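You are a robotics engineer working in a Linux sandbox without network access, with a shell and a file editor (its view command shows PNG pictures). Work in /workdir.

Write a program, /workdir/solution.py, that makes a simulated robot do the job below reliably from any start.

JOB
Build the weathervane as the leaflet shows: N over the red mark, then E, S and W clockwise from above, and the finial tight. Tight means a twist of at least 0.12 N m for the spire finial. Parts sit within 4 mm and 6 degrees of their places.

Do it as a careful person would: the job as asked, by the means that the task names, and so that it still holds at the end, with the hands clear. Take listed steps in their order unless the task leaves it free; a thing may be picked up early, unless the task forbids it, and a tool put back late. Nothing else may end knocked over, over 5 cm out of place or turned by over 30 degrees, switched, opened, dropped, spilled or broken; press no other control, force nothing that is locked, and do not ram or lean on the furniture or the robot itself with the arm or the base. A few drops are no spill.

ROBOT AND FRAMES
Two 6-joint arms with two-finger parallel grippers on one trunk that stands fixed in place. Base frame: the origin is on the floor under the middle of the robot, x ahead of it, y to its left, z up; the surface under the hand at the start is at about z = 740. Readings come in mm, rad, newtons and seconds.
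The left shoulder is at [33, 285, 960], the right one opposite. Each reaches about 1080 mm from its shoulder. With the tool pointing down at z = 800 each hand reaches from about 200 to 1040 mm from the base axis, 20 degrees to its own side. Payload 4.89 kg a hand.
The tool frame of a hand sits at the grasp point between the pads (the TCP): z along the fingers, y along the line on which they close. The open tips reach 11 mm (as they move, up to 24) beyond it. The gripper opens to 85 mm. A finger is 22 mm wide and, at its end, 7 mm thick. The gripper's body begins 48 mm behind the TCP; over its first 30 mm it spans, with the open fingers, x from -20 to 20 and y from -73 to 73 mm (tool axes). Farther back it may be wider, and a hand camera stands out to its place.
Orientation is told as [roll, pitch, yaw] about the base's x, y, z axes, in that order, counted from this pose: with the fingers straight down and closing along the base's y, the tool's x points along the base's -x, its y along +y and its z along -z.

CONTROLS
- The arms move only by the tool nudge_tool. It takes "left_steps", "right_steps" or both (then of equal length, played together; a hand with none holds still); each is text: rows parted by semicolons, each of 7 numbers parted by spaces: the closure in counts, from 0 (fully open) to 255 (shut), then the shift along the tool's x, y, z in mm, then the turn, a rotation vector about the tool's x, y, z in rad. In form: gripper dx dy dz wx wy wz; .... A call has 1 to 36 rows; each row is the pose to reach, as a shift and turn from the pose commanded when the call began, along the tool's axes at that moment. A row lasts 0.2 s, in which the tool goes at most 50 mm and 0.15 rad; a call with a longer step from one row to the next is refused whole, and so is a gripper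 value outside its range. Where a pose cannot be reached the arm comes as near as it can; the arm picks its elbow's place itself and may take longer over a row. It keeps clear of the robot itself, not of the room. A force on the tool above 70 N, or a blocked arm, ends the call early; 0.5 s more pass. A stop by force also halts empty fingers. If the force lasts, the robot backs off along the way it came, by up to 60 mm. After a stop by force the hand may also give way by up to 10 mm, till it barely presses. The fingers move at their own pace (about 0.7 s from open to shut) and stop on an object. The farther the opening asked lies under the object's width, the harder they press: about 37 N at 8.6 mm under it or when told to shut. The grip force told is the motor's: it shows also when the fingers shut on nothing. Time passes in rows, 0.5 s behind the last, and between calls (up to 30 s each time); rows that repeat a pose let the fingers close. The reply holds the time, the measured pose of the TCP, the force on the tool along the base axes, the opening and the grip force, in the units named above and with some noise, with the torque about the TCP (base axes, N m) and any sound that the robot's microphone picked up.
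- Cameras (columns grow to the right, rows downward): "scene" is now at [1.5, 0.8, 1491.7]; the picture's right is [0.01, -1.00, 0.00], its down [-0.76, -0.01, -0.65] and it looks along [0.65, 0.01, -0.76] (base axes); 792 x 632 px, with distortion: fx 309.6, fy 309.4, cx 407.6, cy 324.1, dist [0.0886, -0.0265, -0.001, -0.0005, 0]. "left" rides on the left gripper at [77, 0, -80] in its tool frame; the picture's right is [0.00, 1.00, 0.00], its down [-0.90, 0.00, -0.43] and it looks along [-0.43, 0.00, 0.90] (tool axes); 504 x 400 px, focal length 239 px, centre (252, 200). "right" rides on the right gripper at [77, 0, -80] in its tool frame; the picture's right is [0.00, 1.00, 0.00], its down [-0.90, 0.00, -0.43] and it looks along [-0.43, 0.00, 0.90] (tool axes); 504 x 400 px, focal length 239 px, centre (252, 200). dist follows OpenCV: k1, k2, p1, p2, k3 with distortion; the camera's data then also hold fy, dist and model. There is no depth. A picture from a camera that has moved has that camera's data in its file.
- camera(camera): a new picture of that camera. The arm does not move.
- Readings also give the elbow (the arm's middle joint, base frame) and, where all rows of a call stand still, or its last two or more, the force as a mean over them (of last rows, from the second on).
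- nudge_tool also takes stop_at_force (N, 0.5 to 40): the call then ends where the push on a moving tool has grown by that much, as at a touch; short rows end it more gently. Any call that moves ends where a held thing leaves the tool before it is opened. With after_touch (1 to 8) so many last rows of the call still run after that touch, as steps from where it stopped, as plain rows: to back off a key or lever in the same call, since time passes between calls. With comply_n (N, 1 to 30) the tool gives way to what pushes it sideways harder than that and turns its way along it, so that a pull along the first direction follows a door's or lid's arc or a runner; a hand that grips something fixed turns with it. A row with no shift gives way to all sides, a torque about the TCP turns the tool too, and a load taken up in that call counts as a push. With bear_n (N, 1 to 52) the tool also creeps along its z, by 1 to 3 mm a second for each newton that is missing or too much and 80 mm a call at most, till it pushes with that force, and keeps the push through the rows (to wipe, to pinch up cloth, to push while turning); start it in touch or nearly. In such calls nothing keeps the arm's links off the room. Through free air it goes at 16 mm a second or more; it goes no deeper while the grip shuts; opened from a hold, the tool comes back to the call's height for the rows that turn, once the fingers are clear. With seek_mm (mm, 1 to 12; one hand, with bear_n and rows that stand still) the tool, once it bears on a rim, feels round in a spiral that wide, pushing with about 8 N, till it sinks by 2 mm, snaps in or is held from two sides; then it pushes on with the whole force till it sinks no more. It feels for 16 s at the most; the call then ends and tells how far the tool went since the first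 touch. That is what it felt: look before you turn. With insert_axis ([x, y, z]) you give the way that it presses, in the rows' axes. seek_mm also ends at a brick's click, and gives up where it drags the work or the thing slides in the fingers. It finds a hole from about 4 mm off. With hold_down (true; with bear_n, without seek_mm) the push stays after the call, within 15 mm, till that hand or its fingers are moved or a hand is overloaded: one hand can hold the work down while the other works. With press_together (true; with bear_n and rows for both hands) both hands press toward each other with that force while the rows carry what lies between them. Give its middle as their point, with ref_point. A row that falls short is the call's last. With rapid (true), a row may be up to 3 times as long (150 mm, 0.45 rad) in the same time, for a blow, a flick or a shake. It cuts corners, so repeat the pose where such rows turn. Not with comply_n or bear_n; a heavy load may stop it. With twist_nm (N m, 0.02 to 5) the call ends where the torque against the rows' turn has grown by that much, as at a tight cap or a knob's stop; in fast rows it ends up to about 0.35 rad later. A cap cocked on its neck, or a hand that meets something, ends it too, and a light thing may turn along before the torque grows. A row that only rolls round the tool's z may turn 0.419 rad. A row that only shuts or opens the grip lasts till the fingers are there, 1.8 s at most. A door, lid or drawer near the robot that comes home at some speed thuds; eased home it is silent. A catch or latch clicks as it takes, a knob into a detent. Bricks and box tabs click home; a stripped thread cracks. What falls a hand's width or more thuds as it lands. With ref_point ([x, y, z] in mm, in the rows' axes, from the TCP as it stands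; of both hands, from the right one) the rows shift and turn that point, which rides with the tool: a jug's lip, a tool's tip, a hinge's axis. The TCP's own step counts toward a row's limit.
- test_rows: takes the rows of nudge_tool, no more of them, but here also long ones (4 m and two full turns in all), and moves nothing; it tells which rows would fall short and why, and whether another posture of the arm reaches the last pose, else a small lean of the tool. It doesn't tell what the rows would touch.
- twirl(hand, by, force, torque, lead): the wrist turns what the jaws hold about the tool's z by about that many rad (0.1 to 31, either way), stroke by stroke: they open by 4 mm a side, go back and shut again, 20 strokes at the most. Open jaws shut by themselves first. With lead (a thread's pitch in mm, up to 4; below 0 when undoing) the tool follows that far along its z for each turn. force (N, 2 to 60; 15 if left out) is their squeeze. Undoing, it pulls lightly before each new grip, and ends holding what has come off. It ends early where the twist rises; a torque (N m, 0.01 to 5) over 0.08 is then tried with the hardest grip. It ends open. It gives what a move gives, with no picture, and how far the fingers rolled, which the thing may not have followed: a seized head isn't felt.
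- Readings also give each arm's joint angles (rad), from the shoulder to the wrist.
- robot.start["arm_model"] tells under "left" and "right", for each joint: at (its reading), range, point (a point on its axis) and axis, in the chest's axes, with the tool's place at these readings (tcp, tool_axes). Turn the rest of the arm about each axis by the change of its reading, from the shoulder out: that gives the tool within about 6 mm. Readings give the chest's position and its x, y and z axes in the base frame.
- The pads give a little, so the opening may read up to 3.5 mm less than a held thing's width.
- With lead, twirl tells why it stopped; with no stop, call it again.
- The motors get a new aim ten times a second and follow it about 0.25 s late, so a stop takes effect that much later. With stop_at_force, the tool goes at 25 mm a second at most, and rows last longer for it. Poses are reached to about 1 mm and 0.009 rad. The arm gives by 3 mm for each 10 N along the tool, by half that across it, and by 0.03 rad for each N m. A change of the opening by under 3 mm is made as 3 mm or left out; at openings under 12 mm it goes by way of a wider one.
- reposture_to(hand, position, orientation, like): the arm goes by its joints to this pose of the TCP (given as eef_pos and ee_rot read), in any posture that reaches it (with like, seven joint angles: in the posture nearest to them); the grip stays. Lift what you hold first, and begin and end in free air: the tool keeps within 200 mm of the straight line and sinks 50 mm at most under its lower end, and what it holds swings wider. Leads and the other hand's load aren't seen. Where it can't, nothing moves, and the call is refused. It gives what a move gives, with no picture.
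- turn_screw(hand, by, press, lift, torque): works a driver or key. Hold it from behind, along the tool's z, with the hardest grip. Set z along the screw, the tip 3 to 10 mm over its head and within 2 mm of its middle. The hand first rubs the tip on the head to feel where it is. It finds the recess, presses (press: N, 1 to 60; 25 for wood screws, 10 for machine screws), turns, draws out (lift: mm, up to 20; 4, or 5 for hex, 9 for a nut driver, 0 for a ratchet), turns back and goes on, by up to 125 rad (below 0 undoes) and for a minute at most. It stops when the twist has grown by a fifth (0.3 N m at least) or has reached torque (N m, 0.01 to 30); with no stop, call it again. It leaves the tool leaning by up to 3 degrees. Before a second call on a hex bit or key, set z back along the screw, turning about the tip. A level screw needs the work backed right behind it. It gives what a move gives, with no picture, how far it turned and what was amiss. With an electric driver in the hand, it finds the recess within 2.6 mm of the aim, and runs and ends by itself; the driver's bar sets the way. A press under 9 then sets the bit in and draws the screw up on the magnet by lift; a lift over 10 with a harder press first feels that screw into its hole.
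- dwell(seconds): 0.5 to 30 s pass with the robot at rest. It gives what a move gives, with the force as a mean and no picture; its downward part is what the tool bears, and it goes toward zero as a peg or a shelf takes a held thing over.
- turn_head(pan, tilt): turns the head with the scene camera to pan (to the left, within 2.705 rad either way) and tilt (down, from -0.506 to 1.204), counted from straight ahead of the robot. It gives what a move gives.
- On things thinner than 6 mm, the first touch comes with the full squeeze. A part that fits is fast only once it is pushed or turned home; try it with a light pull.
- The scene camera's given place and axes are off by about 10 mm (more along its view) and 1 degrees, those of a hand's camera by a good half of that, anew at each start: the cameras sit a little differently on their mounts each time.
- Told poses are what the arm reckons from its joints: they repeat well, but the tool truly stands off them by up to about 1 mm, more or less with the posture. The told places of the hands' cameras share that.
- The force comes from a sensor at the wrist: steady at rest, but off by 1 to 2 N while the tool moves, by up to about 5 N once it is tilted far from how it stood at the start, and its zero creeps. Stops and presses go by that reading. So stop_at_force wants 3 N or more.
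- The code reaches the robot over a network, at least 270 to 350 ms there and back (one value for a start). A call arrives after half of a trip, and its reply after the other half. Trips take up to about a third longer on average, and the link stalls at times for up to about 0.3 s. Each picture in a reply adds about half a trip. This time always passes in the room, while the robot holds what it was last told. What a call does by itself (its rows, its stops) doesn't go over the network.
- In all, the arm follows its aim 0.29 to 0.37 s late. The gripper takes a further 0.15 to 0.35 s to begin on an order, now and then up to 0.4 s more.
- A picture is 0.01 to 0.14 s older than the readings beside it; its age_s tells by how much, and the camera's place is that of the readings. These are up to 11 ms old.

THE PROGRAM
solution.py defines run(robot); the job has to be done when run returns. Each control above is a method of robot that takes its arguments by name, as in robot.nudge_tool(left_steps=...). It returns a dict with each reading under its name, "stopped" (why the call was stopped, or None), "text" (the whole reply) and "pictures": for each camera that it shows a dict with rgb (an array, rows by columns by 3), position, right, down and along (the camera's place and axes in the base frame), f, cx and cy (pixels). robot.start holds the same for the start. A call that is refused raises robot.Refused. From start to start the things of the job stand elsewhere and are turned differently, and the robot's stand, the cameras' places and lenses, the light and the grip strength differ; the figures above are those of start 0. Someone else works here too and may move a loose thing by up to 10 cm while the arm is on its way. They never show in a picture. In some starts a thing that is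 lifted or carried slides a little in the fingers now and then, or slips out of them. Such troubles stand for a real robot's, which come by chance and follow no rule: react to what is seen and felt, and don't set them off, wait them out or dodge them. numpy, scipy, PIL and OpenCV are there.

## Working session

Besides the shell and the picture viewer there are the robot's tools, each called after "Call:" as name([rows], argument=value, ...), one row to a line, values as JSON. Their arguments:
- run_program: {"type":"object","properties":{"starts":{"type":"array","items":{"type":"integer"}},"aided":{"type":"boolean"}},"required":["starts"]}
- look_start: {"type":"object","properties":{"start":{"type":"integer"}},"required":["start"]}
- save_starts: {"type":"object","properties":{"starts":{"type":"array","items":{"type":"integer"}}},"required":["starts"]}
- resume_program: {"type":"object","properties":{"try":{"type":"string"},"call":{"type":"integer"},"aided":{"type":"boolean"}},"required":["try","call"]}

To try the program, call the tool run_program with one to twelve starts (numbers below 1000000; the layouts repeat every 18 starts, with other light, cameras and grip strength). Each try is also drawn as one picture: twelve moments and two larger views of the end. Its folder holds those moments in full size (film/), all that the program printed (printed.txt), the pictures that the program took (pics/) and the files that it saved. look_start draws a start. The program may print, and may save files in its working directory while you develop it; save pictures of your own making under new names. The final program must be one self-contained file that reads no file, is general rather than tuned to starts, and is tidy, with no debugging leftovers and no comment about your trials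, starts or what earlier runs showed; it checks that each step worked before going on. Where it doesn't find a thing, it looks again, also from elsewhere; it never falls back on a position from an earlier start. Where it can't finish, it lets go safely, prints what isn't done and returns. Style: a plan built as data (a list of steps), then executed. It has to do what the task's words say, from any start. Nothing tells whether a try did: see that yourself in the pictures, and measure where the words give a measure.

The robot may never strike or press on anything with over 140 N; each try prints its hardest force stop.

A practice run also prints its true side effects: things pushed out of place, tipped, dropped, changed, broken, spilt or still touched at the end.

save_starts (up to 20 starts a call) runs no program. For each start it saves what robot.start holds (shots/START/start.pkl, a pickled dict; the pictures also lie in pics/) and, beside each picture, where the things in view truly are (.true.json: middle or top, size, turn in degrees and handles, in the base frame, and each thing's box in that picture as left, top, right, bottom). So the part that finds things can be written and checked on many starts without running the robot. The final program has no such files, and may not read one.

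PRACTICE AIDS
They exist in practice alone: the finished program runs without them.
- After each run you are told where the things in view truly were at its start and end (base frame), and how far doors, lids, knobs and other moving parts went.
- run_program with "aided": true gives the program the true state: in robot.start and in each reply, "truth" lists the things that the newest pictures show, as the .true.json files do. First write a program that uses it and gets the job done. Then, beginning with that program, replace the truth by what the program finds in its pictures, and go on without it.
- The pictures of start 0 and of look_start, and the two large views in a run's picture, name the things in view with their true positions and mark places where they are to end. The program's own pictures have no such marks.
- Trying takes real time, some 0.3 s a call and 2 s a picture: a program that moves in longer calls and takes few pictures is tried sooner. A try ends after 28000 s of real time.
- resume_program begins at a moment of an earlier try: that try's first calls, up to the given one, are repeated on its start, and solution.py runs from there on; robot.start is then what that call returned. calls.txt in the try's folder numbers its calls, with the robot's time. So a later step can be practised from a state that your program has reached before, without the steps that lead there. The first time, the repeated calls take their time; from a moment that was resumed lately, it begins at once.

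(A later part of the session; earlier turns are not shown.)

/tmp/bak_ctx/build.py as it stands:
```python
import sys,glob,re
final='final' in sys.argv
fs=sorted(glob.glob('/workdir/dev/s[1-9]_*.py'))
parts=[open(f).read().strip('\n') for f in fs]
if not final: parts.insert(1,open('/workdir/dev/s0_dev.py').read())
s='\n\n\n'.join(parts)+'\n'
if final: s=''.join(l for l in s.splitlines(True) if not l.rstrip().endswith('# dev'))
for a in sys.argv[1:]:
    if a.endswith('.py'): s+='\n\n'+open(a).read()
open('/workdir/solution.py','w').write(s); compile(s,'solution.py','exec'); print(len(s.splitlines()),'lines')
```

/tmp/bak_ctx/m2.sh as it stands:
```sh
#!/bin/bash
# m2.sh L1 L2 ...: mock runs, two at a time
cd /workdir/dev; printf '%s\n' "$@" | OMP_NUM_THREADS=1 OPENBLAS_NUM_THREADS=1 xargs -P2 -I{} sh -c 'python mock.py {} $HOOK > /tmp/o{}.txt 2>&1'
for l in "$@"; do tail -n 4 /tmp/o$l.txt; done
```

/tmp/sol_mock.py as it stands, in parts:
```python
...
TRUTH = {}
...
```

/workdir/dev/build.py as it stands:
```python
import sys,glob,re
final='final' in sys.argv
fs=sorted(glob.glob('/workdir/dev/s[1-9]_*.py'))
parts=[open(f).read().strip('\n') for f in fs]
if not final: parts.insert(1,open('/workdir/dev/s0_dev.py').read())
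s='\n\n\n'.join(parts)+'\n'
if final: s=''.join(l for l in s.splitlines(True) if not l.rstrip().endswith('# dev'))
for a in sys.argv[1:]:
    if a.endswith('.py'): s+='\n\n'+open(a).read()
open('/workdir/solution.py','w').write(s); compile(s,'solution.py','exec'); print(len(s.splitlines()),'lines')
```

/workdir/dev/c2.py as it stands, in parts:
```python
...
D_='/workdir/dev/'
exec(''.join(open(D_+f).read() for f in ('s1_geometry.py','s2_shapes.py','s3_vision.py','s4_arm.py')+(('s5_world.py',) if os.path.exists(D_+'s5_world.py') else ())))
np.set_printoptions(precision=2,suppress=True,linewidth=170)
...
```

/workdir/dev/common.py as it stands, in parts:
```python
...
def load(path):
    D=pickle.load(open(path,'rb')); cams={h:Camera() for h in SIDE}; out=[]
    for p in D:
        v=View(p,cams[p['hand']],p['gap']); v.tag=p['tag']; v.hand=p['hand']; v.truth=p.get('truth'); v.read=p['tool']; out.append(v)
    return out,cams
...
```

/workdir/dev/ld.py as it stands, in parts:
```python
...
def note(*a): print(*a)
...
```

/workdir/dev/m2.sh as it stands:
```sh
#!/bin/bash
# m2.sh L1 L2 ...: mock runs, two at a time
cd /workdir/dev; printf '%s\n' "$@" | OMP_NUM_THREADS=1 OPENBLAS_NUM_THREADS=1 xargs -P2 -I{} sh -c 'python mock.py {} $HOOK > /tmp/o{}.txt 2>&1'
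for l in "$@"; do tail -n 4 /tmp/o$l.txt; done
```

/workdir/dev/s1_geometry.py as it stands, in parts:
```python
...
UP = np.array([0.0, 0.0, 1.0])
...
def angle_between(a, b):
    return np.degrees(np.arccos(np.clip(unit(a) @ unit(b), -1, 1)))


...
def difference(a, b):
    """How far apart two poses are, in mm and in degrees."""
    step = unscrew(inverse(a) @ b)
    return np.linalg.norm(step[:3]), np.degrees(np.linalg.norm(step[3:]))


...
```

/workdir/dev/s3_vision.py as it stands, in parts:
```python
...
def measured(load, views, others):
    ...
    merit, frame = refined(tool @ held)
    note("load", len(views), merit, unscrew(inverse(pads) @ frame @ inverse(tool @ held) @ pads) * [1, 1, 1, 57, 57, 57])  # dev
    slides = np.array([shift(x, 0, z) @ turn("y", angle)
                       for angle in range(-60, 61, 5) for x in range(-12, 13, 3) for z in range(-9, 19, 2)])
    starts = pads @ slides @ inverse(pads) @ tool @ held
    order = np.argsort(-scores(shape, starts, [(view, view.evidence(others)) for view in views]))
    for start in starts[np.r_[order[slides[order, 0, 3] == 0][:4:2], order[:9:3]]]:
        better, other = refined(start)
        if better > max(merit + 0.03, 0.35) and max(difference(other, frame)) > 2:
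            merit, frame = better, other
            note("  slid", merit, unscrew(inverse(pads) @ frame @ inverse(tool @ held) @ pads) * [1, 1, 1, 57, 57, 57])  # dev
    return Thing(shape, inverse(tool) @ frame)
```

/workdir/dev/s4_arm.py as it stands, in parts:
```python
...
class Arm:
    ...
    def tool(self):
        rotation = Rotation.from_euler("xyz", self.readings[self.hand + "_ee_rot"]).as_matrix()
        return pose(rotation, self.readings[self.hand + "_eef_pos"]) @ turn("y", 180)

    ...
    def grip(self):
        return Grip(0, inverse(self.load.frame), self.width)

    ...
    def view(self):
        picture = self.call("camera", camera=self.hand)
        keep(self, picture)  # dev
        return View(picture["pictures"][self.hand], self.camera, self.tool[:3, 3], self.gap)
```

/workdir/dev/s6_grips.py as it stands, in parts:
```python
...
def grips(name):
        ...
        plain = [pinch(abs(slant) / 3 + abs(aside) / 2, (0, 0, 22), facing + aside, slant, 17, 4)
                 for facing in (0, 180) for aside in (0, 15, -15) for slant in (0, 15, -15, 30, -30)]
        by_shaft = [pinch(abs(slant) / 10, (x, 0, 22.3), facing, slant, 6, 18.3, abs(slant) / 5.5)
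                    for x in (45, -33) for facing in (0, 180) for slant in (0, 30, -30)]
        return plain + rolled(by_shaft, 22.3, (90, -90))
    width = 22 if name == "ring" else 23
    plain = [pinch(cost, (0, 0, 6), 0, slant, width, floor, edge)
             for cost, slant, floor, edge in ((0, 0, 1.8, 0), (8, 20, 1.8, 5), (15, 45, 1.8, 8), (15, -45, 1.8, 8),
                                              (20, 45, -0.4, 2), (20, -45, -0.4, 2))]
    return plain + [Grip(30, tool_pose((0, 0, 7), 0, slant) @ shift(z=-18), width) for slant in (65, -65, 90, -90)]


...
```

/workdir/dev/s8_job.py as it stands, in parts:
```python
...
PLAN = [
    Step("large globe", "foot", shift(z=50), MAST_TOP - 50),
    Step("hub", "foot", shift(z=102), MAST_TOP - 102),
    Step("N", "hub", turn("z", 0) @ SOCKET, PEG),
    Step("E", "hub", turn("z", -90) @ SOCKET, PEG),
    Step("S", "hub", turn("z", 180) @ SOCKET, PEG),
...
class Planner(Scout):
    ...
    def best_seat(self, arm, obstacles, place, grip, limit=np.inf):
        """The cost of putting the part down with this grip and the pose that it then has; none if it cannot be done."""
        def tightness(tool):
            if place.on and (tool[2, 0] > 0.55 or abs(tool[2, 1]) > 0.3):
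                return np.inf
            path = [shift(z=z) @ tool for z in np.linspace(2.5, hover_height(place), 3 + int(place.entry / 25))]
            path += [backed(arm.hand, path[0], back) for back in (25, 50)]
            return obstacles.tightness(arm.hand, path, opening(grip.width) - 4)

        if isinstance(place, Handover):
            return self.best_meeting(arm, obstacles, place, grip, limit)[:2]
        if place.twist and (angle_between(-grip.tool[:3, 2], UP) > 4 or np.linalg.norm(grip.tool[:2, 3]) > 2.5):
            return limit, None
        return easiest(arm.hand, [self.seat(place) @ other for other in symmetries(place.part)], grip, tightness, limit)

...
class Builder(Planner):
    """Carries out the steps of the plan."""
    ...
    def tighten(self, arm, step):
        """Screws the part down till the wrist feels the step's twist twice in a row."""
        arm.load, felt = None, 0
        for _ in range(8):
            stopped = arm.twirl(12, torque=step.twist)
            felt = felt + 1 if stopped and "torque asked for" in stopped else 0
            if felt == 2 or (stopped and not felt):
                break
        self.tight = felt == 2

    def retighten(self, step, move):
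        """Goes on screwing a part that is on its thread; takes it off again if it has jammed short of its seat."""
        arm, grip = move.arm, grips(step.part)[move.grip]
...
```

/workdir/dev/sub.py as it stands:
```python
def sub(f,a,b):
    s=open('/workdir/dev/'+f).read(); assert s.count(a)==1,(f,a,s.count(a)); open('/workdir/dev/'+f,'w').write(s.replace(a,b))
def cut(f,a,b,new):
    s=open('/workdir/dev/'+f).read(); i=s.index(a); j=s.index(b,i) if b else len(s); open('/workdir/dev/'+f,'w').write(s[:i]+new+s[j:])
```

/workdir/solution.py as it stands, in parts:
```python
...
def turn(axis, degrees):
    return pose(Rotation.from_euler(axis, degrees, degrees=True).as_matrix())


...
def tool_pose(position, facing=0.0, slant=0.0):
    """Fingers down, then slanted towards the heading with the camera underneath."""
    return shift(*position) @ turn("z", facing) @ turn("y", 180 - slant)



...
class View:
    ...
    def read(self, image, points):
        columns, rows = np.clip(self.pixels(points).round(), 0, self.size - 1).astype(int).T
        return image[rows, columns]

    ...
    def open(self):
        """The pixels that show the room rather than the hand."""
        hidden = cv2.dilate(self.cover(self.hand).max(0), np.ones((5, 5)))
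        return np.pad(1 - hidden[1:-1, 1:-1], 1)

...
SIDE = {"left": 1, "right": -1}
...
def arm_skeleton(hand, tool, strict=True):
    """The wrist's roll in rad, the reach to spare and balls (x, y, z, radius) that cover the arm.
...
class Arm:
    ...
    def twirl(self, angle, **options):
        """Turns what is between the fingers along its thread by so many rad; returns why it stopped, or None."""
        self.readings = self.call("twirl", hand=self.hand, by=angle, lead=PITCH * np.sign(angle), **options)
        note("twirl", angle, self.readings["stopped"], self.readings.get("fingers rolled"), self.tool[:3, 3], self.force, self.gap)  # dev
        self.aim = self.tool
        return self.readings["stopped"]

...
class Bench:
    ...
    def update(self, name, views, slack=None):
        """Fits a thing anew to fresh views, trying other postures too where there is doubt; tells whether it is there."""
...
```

```bash
cd /workdir; cat runs/021_start24/log.txt | cut -c1-700; cat runs/021_start24/printed.txt
```

```text
[1] update 2 0.87 [0.6 0.7] finial d[-0.4 -0.   1.8] tilt 0/0 yaw 0.0
[1] move finial left 44.22 0 slant 0
[2] before 0.89 [1.  0.2]
[2] final [0.2 0.1] finial d[-0.5 -0.1  0. ] tilt 0/0 yaw 0.0
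[2] gap 22.80 [-0.5 -0.2  0.2 -0.1 -0.1 -0.2] [-0.2 -0.4  0.6]
[3] load 1 0.91 [-0.1 -0.3 -1.2 -0.  -0.1 -0. ]
[3]   held finial d[-0.9 -0.5  0.9] tilt 0/0 yaw 0.0
[3] put direct [0. 0.]
[4] load 1 0.87 [-0.  -0.1 -0.1 -0.   0.2 -0. ]
[4]   slid 0.90 [-0.3 -0.1  0.2 -0.  -2.7 -0. ]
[4]   held finial d[ 0.1 -0.7  0.7] tilt 3/0 yaw 0.0
[4] update 1 0.81 [0.8 0. ] foot d[ 0.1 -0.5 -0.3] tilt 0/0 yaw 0.2
[4] left stop row 6: the force  [ -2.7  -5.8 -12.3] [-0.2 -0.5  1.7]
[4] lower True [-0.3  0.   2. ] [-5.1 -4.3  9.6]
[4] left stop row 4: the force  [ -2.5  -4.5 -13.7] [ 0.7 -0.1  1.9]
[4] lower True [0.6 0.4 2.2] [-3.9 -3.9  9.5]
[4] MISS
[6] load 2 0.92 [ 0.4 -0.1 -0.5 -0.1  2.2 -0. ]
[6]   shown finial d[-1.1 -0.4  1. ] tilt 2/2 yaw 0.0
[6] put direct [0. 0.]
[7] load 1 0.96 [-0.  -0.   0.  -0.   0.4 -0. ]
[7]   held finial d[ 0.1 -0.8  1.5] tilt 1/1 yaw 0.0
[7] update 1 0.88 [0.7 0. ] foot d[-0.3 -1.1 -0.2] tilt 0/0 yaw 0.2
[7] left stop row 7: the force  [ 0.  -0.2 -9.9] [-1.5  0.1  0.3]
[7] lower True [-1.6  0.3  0.5] [ 0.1 -0.1  7.4]
[8] start finial {'centre': [829.0, -1.0, 978.0], 'yaw': 60.0, 'tilt': 0} foot [829.0, -1.0, 850.0] -110.00
[8] {'name': 'spire finial', 'centre': [829.0, -1.0, 978.0], 'size': [23.0, 23.0, 44.0], 'yaw': 60.0, 'tilt': 0, 'foot_top_z': [956.0, 1000.0]}
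[8] twirl 12 None 12.01 [828.8  -1.9 980.2] [ 0.  -0.3  0.5] 34.50
[8] twirl 12 None 12.01 [828.8  -2.9 980.5] [ 0.2 -0.3  0.3] 34.50
[8] twirl 12 None 12.01 [828.3  -1.4 980.2] [-0.1 -0.5  0.8] 34.50
[8] twirl 12 the twist at the wrist rose to the torque asked for 1.06 [829.   -2.1 979.8] [-0.2 -0.1  0.7] 34.50
[8] twirl 12 the twist at the wrist rose to the torque asked for 0.02 [828.9  -2.3 980.3] [ 0.  -0.6  0.8] 34.50
[8] clock: 348.7
left_eef_pos: [828.9, -2.3, 980.3]
left_ee_rot: [0.01, 0.016, 0.361]
left_wrist_force: [0.0, -0.6, 0.8]
left_mean force: [-0.02, -0.44, 0.59]
left_ft_torque: [0.08, -0.02, -0.01]
left_finger_gap: 34.5
left_grip_force: 0.1
left_joint angles: [0.349, 1.18, 0.0, 0.126, 1.288, 1.569, 0.709]
left_elbow: [427.2, 279.0, 1122.0]
right_eef_pos: [449.9, -459.7, 1180.1]
right_ee_rot: [-0.002, 0.0, 0.004]
right_wrist_force: [-0.6, 0.5, -0.3]
right_mean force: [-0.59, 0.56, -0.35]
right_ft_torque: [-0.07, -0.06, 0.0]
right_finger_gap: 85.1
right_grip_force: 0.0
right_joint angles: [-0.45, -0.286, 0.0, 1.717, 1.433, 1.573, -0.454]
right_elbow: [-45.1, -362.1, 1368.0]
chest position: [-0.0, -0.0, 960.2]
chest axes: [[1.0, 0.0, 0.0], [0.0, 1.0, 0.0], [0.0, 0.0, 1.0]]
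head pan, tilt: [-0.077, 0.782]
fingers rolled: 0.017
strokes: 2
stopped: the twist at the wrist rose to the torque asked for
[9] tight 0.2 finial {'centre': [829.0, -1.0, 972.0], 'yaw': 59.0, 'tilt': 0} foot [829.0, -1.0, 850.0] -110.00
[9] probe gap 22.30 torque0 0.01 shut -0.06
[9] probe 1 roll deg 0.63 torque x100 -21.57
[9] probe 2 roll deg 1.60 torque x100 -19.62
[9] probe 3 roll deg 2.63 torque x100 -30.46
[9] probe 4 roll deg 4.01 torque x100 -24.58
[10]   probing finial {'centre': [829.0, -1.0, 972.0], 'yaw': 59.0, 'tilt': 0} foot [829.0, -1.0, 850.0] -110.00
[10] probe 5 roll deg 5.10 torque x100 -22.68
[10] probe 6 roll deg 6.07 torque x100 -24.65
[10] probe 7 roll deg 7.50 torque x100 -30.65
[10] probe 8 roll deg 8.59 torque x100 -31.48
[11]   probing finial {'centre': [829.0, -1.0, 972.0], 'yaw': 59.0, 'tilt': 0} foot [829.0, -1.0, 850.0] -110.00
[12] probed finial {'centre': [829.0, -1.0, 972.0], 'yaw': 59.0, 'tilt': 0} foot [829.0, -1.0, 850.0] -110.00
[12] twirl 3 the twist at the wrist rose to the torque asked for 0.59 [828.8  -1.9 981.1] [-0.2 -0.5  0.3] 34.50
[12] e: [-0.13, -0.06, 0.0]
right_finger_gap: 85.1
right_grip_force: 0.0
right_joint angles: [-0.45, -0.286, 0.0, 1.717, 1.433, 1.573, -0.454]
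right_elbow: [-45.1, -362.1, 1368.0]
chest position: [-0.0, -0.0, 960.2]
chest axes: [[1.0, 0.0, 0.0], [0.0, 1.0, 0.0], [0.0, 0.0, 1.0]]
head pan, tilt: [-0.077, 0.782]
fingers rolled: 0.593
strokes: 2
stopped: the twist at the wrist rose to the torque asked for
[13] tight 0.30 finial {'centre': [829.0, -1.0, 972.0], 'yaw': 59.0, 'tilt': 0} foot [829.0, -1.0, 850.0] -110.00
[13] twirl 3 the twist at the wrist rose to the torque asked for 0.00 [828.8  -1.9 981. ] [-0.4 -0.4  0.2] 34.50
[13] que: [-0.11, -0.08, 0.0]
right_finger_gap: 85.1
right_grip_force: 0.1
right_joint angles: [-0.45, -0.286, 0.0, 1.717, 1.433, 1.573, -0.454]
right_elbow: [-45.1, -362.1, 1368.0]
chest position: [-0.0, -0.0, 960.2]
chest axes: [[1.0, 0.0, 0.0], [0.0, 1.0, 0.0], [0.0, 0.0, 1.0]]
head pan, tilt: [-0.077, 0.782]
fingers rolled: 0.0
strokes: 2
stopped: the twist at the wrist rose to the torque asked for
[14] tight 0.30 finial {'centre': [829.0, -1.0, 972.0], 'yaw': 59.0, 'tilt': 0} foot [829.0, -1.0, 850.0] -110.00
[14] twirl 3 None 3.00 [829.1  -2.3 980.9] [ 0.3 -0.1  0.4] 34.00
[14] , -0.1]
right_mean force: [-0.37, 0.89, -0.12]
right_ft_torque: [-0.14, -0.04, 0.0]
right_finger_gap: 85.1
right_grip_force: 0.0
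right_joint angles: [-0.45, -0.286, 0.0, 1.717, 1.433, 1.573, -0.454]
right_elbow: [-45.1, -362.1, 1368.0]
chest position: [-0.0, -0.0, 960.2]
chest axes: [[1.0, 0.0, 0.0], [0.0, 1.0, 0.0], [0.0, 0.0, 1.0]]
head pan, tilt: [-0.077, 0.782]
fingers rolled: 3.002
strokes: 3
[15] tight 0.45 finial {'centre': [829.0, -1.0, 972.0], 'yaw': 59.0, 'tilt': 0} foot [829.0, -1.0, 850.0] -110.00
[15] probe gap 22.80 torque0 0.01 shut 0.00
[15] probe 1 roll deg 0.86 torque x100 -11.04
[15] probe 2 roll deg 1.89 torque x100 -12.02
[15] probe 3 roll deg 3.27 torque x100 -7.07
[15] probe 4 roll deg 4.30 torque x100 -2.08
[16]   probing finial {'centre': [829.0, -1.0, 972.0], 'yaw': 59.0, 'tilt': 0} foot [829.0, -1.0, 850.0] -110.00
[16] probe 5 roll deg 5.27 torque x100 -5.99
[16] probe 6 roll deg 6.59 torque x100 -6.06
[16] probe 7 roll deg 7.91 torque x100 -3.08
[16] probe 8 roll deg 8.77 torque x100 -9.08
[17]   probing finial {'centre': [829.0, -1.0, 972.0], 'yaw': 59.0, 'tilt': 0} foot [829.0, -1.0, 850.0] -110.00
[18] probed finial {'centre': [829.0, -1.0, 972.0], 'yaw': 59.0, 'tilt': 0} foot [829.0, -1.0, 850.0] -110.00
[18] twirl -12 None -10.02 [829.2  -1.8 982.7] [ 0.3 -0.4  0.7] 34.70
[18] -0.4]
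right_mean force: [-0.85, 0.46, -0.32]
right_ft_torque: [-0.06, -0.1, 0.01]
right_finger_gap: 85.1
right_grip_force: 0.1
right_joint angles: [-0.45, -0.286, 0.0, 1.717, 1.433, 1.573, -0.454]
right_elbow: [-45.1, -362.1, 1368.0]
chest position: [-0.0, -0.0, 960.2]
chest axes: [[1.0, 0.0, 0.0], [0.0, 1.0, 0.0], [0.0, 0.0, 1.0]]
head pan, tilt: [-0.077, 0.782]
fingers rolled: -10.018
strokes: 7
[19] undo finial {'centre': [829.0, -1.0, 974.0], 'yaw': -86.0, 'tilt': 0} foot [829.0, -1.0, 850.0] -110.00
[19] twirl -12 None -11.33 [829.   -1.5 985.5] [ 0.2 -0.5  0.2] 34.50
[19] -0.6]
right_mean force: [-0.77, 0.67, -0.43]
right_ft_torque: [-0.1, -0.11, 0.01]
right_finger_gap: 85.1
right_grip_force: 0.1
right_joint angles: [-0.45, -0.286, 0.0, 1.717, 1.433, 1.573, -0.454]
right_elbow: [-45.1, -362.1, 1368.0]
chest position: [-0.0, -0.0, 960.2]
chest axes: [[1.0, 0.0, 0.0], [0.0, 1.0, 0.0], [0.0, 0.0, 1.0]]
head pan, tilt: [-0.077, 0.782]
fingers rolled: -11.327
strokes: 6
[20] undo finial {'centre': [829.0, -1.0, 976.0], 'yaw': -155.0, 'tilt': 0} foot [829.0, -1.0, 850.0] -110.00
[20] twirl -12 None -12.01 [829.   -1.8 987.5] [0.7 0.  0.7] 34.50
[20] -0.4]
right_mean force: [-0.31, 0.5, -0.12]
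right_ft_torque: [-0.08, -0.04, 0.02]
right_finger_gap: 85.1
right_grip_force: 0.1
right_joint angles: [-0.45, -0.286, 0.0, 1.717, 1.433, 1.573, -0.454]
right_elbow: [-45.1, -362.1, 1368.0]
chest position: [-0.0, -0.0, 960.2]
chest axes: [[1.0, 0.0, 0.0], [0.0, 1.0, 0.0], [0.0, 0.0, 1.0]]
head pan, tilt: [-0.077, 0.782]
fingers rolled: -12.008
strokes: 5
[21] undo finial {'centre': [829.0, -1.0, 977.0], 'yaw': 165.0, 'tilt': 0} foot [829.0, -1.0, 850.0] -110.00
[21] twirl -12 None -12.01 [829.5  -1.2 990.6] [ 0.3 -0.5  0.5] 33.10
[21] , -0.1]
right_mean force: [-1.05, 0.61, 0.13]
right_ft_torque: [-0.1, -0.14, 0.0]
right_finger_gap: 85.1
right_grip_force: 0.1
right_joint angles: [-0.45, -0.286, 0.0, 1.717, 1.433, 1.573, -0.454]
right_elbow: [-45.1, -362.1, 1368.0]
chest position: [-0.0, -0.0, 960.2]
chest axes: [[1.0, 0.0, 0.0], [0.0, 1.0, 0.0], [0.0, 0.0, 1.0]]
head pan, tilt: [-0.077, 0.782]
fingers rolled: -12.008
strokes: 7
[22] undo finial {'centre': [829.0, -1.0, 978.0], 'yaw': 98.0, 'tilt': 0} foot [829.0, -1.0, 850.0] -110.00
[22] no way left [ 450.  460. 1180.]
```

```bash
cd /workdir/dev; python - <<'E'
exec(open('sub.py').read())
sub('s8_job.py','''        """Screws the part down till the wrist feels the step's twist twice in a row."""''','''        """Screws the part down till the wrist feels the step's twist twice in a row, and ends with a firmer turn."""''')
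sub('s8_job.py','''        self.tight = felt == 2
''','''        self.tight = felt == 2
        if self.tight:
            arm.twirl(1, torque=1.4 * step.twist)
''')
E
python build.py; python - <<'E'
import json,glob
exec(open('/workdir/solution.py').read())
for L in range(18):
    TT={}
    for f in glob.glob(f'/workdir/shots/{L}/pics/*.true.json'):
        j=json.load(open(f)); TT.update({t['name']:t for t in (j if isinstance(j,list) else j['things'])})
    c=TT['weathervane foot']['centre']
    out=[]
    for h in SIDE:
        out.append([round(arm_skeleton(h,tool_pose((c[0],c[1],z)),False).spare,1) for z in (975,992)])
    print(L,c,out,'hub tilt',TT['compass hub']['tilt'],'globes',TT['large globe']['tilt'],TT['small globe']['tilt'],'finial',TT['spire finial']['tilt'])
E
```

```text
1980 lines
0 [608.0, -29.0, 850.0] [[np.float64(169.3), np.float64(162.3)], [np.float64(202.1), np.float64(194.8)]] hub tilt 16 globes 0 0 finial 0
1 [557.0, -97.0, 850.0] [[np.float64(161.1), np.float64(154.3)], [np.float64(275.8), np.float64(267.6)]] hub tilt 23 globes 6 0 finial 0
2 [821.0, 35.0, 850.0] [[np.float64(32.5), np.float64(26.8)], [np.float64(0.1), np.float64(-5.4)]] hub tilt 14 globes 0 0 finial 0
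3 [835.0, 34.0, 850.0] [[np.float64(20.1), np.float64(14.5)], [np.float64(-11.0), np.float64(-16.4)]] hub tilt 0 globes 0 0 finial 0
4 [586.0, 67.0, 850.0] [[np.float64(238.7), np.float64(231.0)], [np.float64(161.4), np.float64(154.6)]] hub tilt 0 globes 0 0 finial 0
5 [469.0, 27.0, 850.0] [[np.float64(298.8), np.float64(290.2)], [np.float64(263.9), np.float64(255.8)]] hub tilt 0 globes 0 0 finial 0
6 [829.0, -1.0, 850.0] [[np.float64(9.7), np.float64(4.1)], [np.float64(10.6), np.float64(5.0)]] hub tilt 0 globes 52 0 finial 0
7 [846.0, -99.0, 850.0] [[np.float64(-53.1), np.float64(-58.3)], [np.float64(36.2), np.float64(30.4)]] hub tilt 0 globes 0 0 finial 0
8 [689.0, -16.0, 850.0] [[np.float64(115.8), np.float64(109.4)], [np.float64(132.5), np.float64(126.0)]] hub tilt 23 globes 0 0 finial 0
9 [536.0, -70.0, 850.0] [[np.float64(192.9), np.float64(185.7)], [np.float64(277.6), np.float64(269.3)]] hub tilt 0 globes 0 0 finial 0
10 [754.0, 2.0, 850.0] [[np.float64(73.2), np.float64(67.2)], [np.float64(71.3), np.float64(65.3)]] hub tilt 0 globes 0 0 finial 0
11 [685.0, -17.0, 850.0] [[np.float64(118.3), np.float64(111.9)], [np.float64(136.2), np.float64(129.6)]] hub tilt 17 globes 0 0 finial 0
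12 [689.0, 57.0, 850.0] [[np.float64(152.6), np.float64(145.9)], [np.float64(93.0), np.float64(86.8)]] hub tilt 0 globes 0 0 finial 0
13 [462.0, -49.0, 850.0] [[np.float64(253.1), np.float64(245.2)], [np.float64(316.7), np.float64(307.8)]] hub tilt 22 globes 0 0 finial 0
14 [718.0, -81.0, 850.0] [[np.float64(57.2), np.float64(51.3)], [np.float64(139.5), np.float64(132.9)]] hub tilt 19 globes 0 0 finial 0
15 [655.0, 97.0, 850.0] [[np.float64(198.5), np.float64(191.3)], [np.float64(94.1), np.float64(87.9)]] hub tilt 0 globes 0 0 finial 0
16 [552.0, 130.0, 850.0] [[np.float64(295.3), np.float64(286.7)], [np.float64(141.6), np.float64(135.0)]] hub tilt 0 globes 0 0 finial 0
17 [846.0, 30.0, 850.0] [[np.float64(9.0), np.float64(3.4)], [np.float64(-18.2), np.float64(-23.6)]] hub tilt 0 globes 0 0 finial 0
```

```bash
cd /workdir/dev; cp ../solution.py /tmp/sol_mock.py; (SOL=/tmp/sol_mock.py timeout 570 ./m2.sh 0 2 4 8) 2>&1 | cut -c1-200
```

```text
The weathervane is built and its finial is tight.
0 calls 227 rows 1557 pics 90 110s off [0.0, 0.1, 0.1, 0.1, 0.3, 0.2, 0.0, 0.0, 0.1, 0.1]
The weathervane is built and its finial is tight.
2 calls 224 rows 1493 pics 90 83s off [0.0, 0.0, 0.1, 0.1, 0.2, 0.2, 0.0, 0.1, 0.2, 0.0]
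The weathervane is built and its finial is tight.
4 calls 241 rows 1643 pics 95 113s off [0.0, 0.1, 0.2, 0.2, 0.2, 0.4, 0.0, 0.0, 0.2, 0.0]
The weathervane is built and its finial is tight.
8 calls 251 rows 1729 pics 99 136s off [0.0, 0.2, 0.3, 0.1, 0.2, 0.1, 0.0, 0.0, 0.0, 0.0]
```

```bash
cd /workdir/dev; python - <<'E'
exec(open('sub.py').read())
sub('s3_vision.py','and max(difference(other, frame)) > 2:','and np.dot(difference(other, frame), (2, 1)) > 5:')
sub('s6_grips.py','''                                              (20, 45, -0.4, 2), (20, -45, -0.4, 2))]''','''                                              (20, 45, -0.4, 2), (20, -45, -0.4, 2), (7, 3.2, 1.8, 0))]''')
sub('s8_job.py','angle_between(-grip.tool[:3, 2], UP) > 4 or','angle_between(-grip.tool[:3, 2], UP) > 4.5 or')
E
cat > x_t3.py <<'E'
PLAN[:]=PLAN[-1:]
_g=grips
def grips(name): return [g._replace(cost=g.cost+50*(i!=6)) for i,g in enumerate(_g(name))]
_tighten=Builder.tighten
def tighten(self,arm,step):
    def state(tag):
        arm.view(); note(tag,'finial',{k:v for k,v in TRUTH['spire finial'].items() if k in ('centre','yaw','tilt')},'foot',TRUTH['weathervane foot']['centre'],TRUTH['weathervane foot']['yaw'],'lean',angle_between(-arm.tool[:3,2],UP))
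    state('start')
    _tighten(self,arm,step); state('tight')
Builder.tighten=tighten
Builder.review=lambda self: []
E
python res.py 020_start24 42 x_t3.py
```

```text
2013 lines
/workdir/runs/020_start24 shot 18 []
```

Call:
resume_program(try="020_start24", call=42, aided=true)

```text
start 24: the program ran to its end; ended at 355 s after 34 calls; force stops 0; side effects: none; picture: runs/022_start24/film.png
truly, at the start (base frame, mm): weathervane foot middle [829.0, -1.0, 850.0], turned -110.0 degrees; large globe middle [890.0, 278.0, 767.0], turned -123.0 degrees; compass hub middle [577.0, 34.0, 753.0], turned -128.0 degrees; small globe middle [749.0, 167.0, 776.0], turned -175.0 degrees; nylon bearing ring middle [722.0, 231.0, 774.0], turned -93.0 degrees; wind arrow middle [808.0, 237.0, 793.0], turned -93.0 degrees; north arm middle [735.0, -301.0, 789.0], turned -80.0 degrees; east arm middle [566.0, -202.0, 789.0], turned -80.0 degrees; south arm middle [588.0, -326.0, 789.0], turned -80.0 degrees; west arm middle [715.0, -179.0, 789.0], turned -80.0 degrees; spire finial middle [487.0, 82.0, 762.0], turned 12.0 degrees; globe board middle [712.0, 224.0, 766.0], turned -93.0 degrees; letter board middle [650.0, -247.0, 758.0], turned -80.0 degrees; weathervane leaflet middle [947.0, -422.0, 873.0], turned -90.0 degrees
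truly, at the end (base frame, mm): weathervane foot middle [829.0, -1.0, 850.0], turned -110.0 degrees; large globe middle [890.0, 278.0, 767.0], turned -123.0 degrees; compass hub middle [577.0, 34.0, 753.0], turned -128.0 degrees; small globe middle [749.0, 167.0, 776.0], turned -175.0 degrees; nylon bearing ring middle [722.0, 231.0, 774.0], turned -93.0 degrees; wind arrow middle [808.0, 237.0, 793.0], turned -93.0 degrees; north arm middle [735.0, -301.0, 789.0], turned -80.0 degrees; east arm middle [566.0, -202.0, 789.0], turned -80.0 degrees; south arm middle [588.0, -326.0, 789.0], turned -80.0 degrees; west arm middle [715.0, -179.0, 789.0], turned -80.0 degrees; spire finial middle [829.0, -1.0, 972.0], turned -34.0 degrees
The weathervane is built and its finial is tight.
```

```bash
cd /workdir; cat runs/022_start24/log.txt | cut -c1-300; cat runs/022_start24/printed.txt
```

```text
[1] update 2 0.85 [1.  1.5] finial d[-0.5 -0.2  0.8] tilt 0/0 yaw 0.0
[1] move finial left 40.22 6 slant 3
[2] before 0.93 [0.7 0.4]
[2] final [0.  0.6] finial d[-0.4 -0.2  0. ] tilt 0/0 yaw 0.0
[2] gap 22.80 [-0.2 -0.5  0.2 -0.1  0.1  0.1] [-0.3 -0.4  1. ]
[3] load 1 0.85 [ 0.1 -0.5 -0.5 -0.  -0.9 -0. ]
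[3]   held finial d[ 0.2 -0.2  0.5] tilt 1/0 yaw 0.0
[3] put direct [0. 0.]
[4] load 1 0.94 [ 0.  -0.3 -0.4 -0.1  0.2  0. ]
[4]   held finial d[-0.6 -0.3  0.6] tilt 0/1 yaw 0.0
[4] update 1 0.71 [0.7 0. ] foot d[ 0.  -0.5 -0.3] tilt 0/0 yaw 0.2
[4] left stop row 8: the force  [-0.8 -0.7 -9.5] [ 0.  -0.8  1.1]
[4] lower True [-0.1 -0.5  1.3] [-0.4 -0.7  7. ]
[5] start finial {'centre': [829.0, -1.0, 978.0], 'yaw': -32.0, 'tilt': 0} foot [829.0, -1.0, 850.0] -110.00 lean 2.52
[5] twirl 12 None 12.01 [829.2  -1.7 979.1] [ 0.2 -0.3  0.3] 34.50
[5] twirl 12 None 12.01 [828.4  -1.1 977.4] [ 0.2 -0.4  0.4] 34.50
[5] twirl 12 None 12.01 [828.9  -2.7 975.8] [ 0.3 -0.3  0.7] 34.50
[5] twirl 12 the twist at the wrist rose to the torque asked for 1.41 [828.6  -1.4 975.8] [ 0.3 -0.4  0.5] 34.50
[5] twirl 12 the twist at the wrist rose to the torque asked for 0.00 [828.6  -1.3 975.7] [ 0.1 -0.6  0.4] 34.50
[5] twirl 1 the twist at the wrist rose to the torque asked for 0.02 [828.6  -1.2 975.6] [ 0.4 -0.2  0.5] 33.60
[6] tight finial {'centre': [829.0, -1.0, 972.0], 'yaw': -34.0, 'tilt': 0} foot [829.0, -1.0, 850.0] -110.00 lean 3.27
[8] update 2 0.94 [0.9 0.9] finial d[-0.3 -1.1  1. ] tilt 0/0 yaw 0.0
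The weathervane is built and its finial is tight.
```

```bash
cd /workdir/dev; python build.py; cp ../solution.py /tmp/sol_mock.py; (SOL=/tmp/sol_mock.py nohup sh -c 'for l in 1 3 5 6 7 9 10 11 12 13 14 15 16 17; do OMP_NUM_THREADS=1 OPENBLAS_NUM_THREADS=1 python mock.py $l > /tmp/o$l.txt 2>&1; done' >/dev/null 2>&1 &)
```

```text
1980 lines
```

Call:
run_program(starts=[36,38,49], aided=true)

```text
start 36: the program ran to its end; ended at 1243 s after 433 calls; force stops 0; side effects: none; picture: runs/023_start36/film.png
truly, at the start (base frame, mm): weathervane foot middle [608.0, -30.0, 850.0], turned -50.0 degrees; large globe middle [814.0, 239.0, 766.0], turned -83.0 degrees; compass hub middle [504.0, 379.0, 761.0], turned 37.0 degrees; small globe middle [457.0, 152.0, 776.0], turned 139.0 degrees; nylon bearing ring middle [578.0, 242.0, 774.0], turned -95.0 degrees; wind arrow middle [663.0, 245.0, 793.0], turned -95.0 degrees; north arm middle [569.0, -443.0, 789.0], turned -108.0 degrees; east arm middle [465.0, -277.0, 789.0], turned -108.0 degrees; south arm middle [426.0, -397.0, 789.0], turned -108.0 degrees; west arm middle [607.0, -325.0, 789.0], turned -108.0 degrees; spire finial middle [744.0, -50.0, 762.0], turned -118.0 degrees; weathervane leaflet middle [797.0, -422.0, 873.0], turned -90.0 degrees; globe board middle [567.0, 235.0, 766.0], turned -95.0 degrees; letter board middle [518.0, -356.0, 758.0], turned -108.0 degrees
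truly, at the end (base frame, mm): weathervane foot middle [608.0, -30.0, 850.0], turned -50.0 degrees; large globe middle [608.0, -29.0, 816.0], turned -165.0 degrees; compass hub middle [608.0, -30.0, 855.0], turned -140.0 degrees; small globe middle [608.0, -30.0, 886.0], turned 102.0 degrees; nylon bearing ring middle [608.0, -30.0, 910.0], turned -94.0 degrees; wind arrow middle [605.0, -26.0, 937.0], turned -50.0 degrees; north arm middle [652.0, -83.0, 876.0], turned -50.0 degrees; east arm middle [555.0, -73.0, 876.0], turned -140.0 degrees; south arm middle [564.0, 24.0, 876.0], turned 130.0 degrees; west arm middle [662.0, 15.0, 876.0], turned 40.0 degrees; spire finial middle [608.0, -30.0, 972.0], turned -10.0 degrees; letter board middle [498.0, -359.0, 758.0], turned -102.0 degrees
Looking round: the right arm was stopped on its way: the arm fell short
Looking round: the right arm was stopped on its way: the arm fell short
The weathervane is built and its finial is tight.

start 38: the program ran to its end; ended at 985 s after 349 calls; force stops 0; side effects: none; picture: runs/023_start38/film.png
truly, at the start (base frame, mm): weathervane foot middle [821.0, 35.0, 850.0], turned -152.0 degrees; large globe middle [524.0, 49.0, 766.0], turned -110.0 degrees; compass hub middle [837.0, 228.0, 762.0], turned -95.0 degrees; small globe middle [862.0, 326.0, 758.0], turned -102.0 degrees; nylon bearing ring middle [691.0, 291.0, 774.0], turned -95.0 degrees; wind arrow middle [777.0, 295.0, 793.0], turned -95.0 degrees; north arm middle [692.0, -345.0, 789.0], turned -73.0 degrees; east arm middle [512.0, -267.0, 789.0], turned -73.0 degrees; south arm middle [548.0, -388.0, 789.0], turned -73.0 degrees; west arm middle [656.0, -226.0, 789.0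], turned -73.0 degrees; spire finial middle [632.0, -21.0, 762.0], turned 126.0 degrees; letter board middle [601.0, -302.0, 758.0], turned -73.0 degrees; globe board middle [680.0, 285.0, 766.0], turned -95.0 degrees
truly, at the end (base frame, mm): weathervane foot middle [821.0, 35.0, 850.0], turned -152.0 degrees; large globe middle [821.0, 35.0, 816.0], turned -174.0 degrees; compass hub middle [821.0, 35.0, 855.0], turned -153.0 degrees; small globe middle [822.0, 35.0, 886.0], turned -113.0 degrees; nylon bearing ring middle [821.0, 35.0, 910.0], turned -127.0 degrees; wind arrow middle [826.0, 37.0, 937.0], turned -152.0 degrees; north arm middle [760.0, 4.0, 876.0], turned -153.0 degrees; east arm middle [791.0, 96.0, 876.0], turned 117.0 degrees; south arm middle [883.0, 66.0, 876.0], turned 27.0 degrees; west arm middle [853.0, -28.0, 876.0], turned -63.0 degrees; spire finial middle [821.0, 35.0, 972.0], turned 143.0 degrees
Fitting the large globe: the large globe is not where it was
The weathervane is built and its finial is tight.

start 49: the program ran to its end; ended at 1068 s after 347 calls; force stops 0; side effects: none; picture: runs/023_start49/film.png
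truly, at the start (base frame, mm): weathervane foot middle [462.0, -49.0, 850.0], turned 2.0 degrees; large globe middle [783.0, -76.0, 766.0], turned 71.0 degrees; compass hub middle [743.0, 90.0, 767.0], turned -107.0 degrees; small globe middle [669.0, -17.0, 758.0], turned -88.0 degrees; nylon bearing ring middle [770.0, 211.0, 774.0], turned -106.0 degrees; wind arrow middle [855.0, 198.0, 793.0], turned -106.0 degrees; north arm middle [712.0, -450.0, 789.0], turned -93.0 degrees; east arm middle [568.0, -317.0, 789.0], turned -93.0 degrees; south arm middle [562.0, -442.0, 789.0], turned -93.0 degrees; west arm middle [718.0, -326.0, 789.0], turned -93.0 degrees; spire finial middle [578.0, -122.0, 762.0], turned -89.0 degrees; letter board middle [640.0, -379.0, 758.0], turned -93.0 degrees; weathervane leaflet middle [909.0, -384.0, 873.0], turned -96.0 degrees; globe board middle [758.0, 207.0, 766.0], turned -106.0 degrees
truly, at the end (base frame, mm): weathervane foot middle [463.0, -49.0, 850.0], turned 2.0 degrees; large globe middle [462.0, -49.0, 816.0], turned 19.0 degrees; compass hub middle [463.0, -49.0, 855.0], turned -179.0 degrees; small globe middle [463.0, -49.0, 886.0], turned -120.0 degrees; nylon bearing ring middle [463.0, -49.0, 910.0], turned -153.0 degrees; wind arrow middle [457.0, -49.0, 937.0], turned 2.0 degrees; north arm middle [532.0, -48.0, 876.0], turned 1.0 degrees; east arm middle [464.0, -118.0, 876.0], turned -89.0 degrees; south arm middle [393.0, -50.0, 876.0], turned -179.0 degrees; west arm middle [462.0, 21.0, 876.0], turned 91.0 degrees; spire finial middle [463.0, -49.0, 972.0], turned -118.0 degrees
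The weathervane is built and its finial is tight.
```

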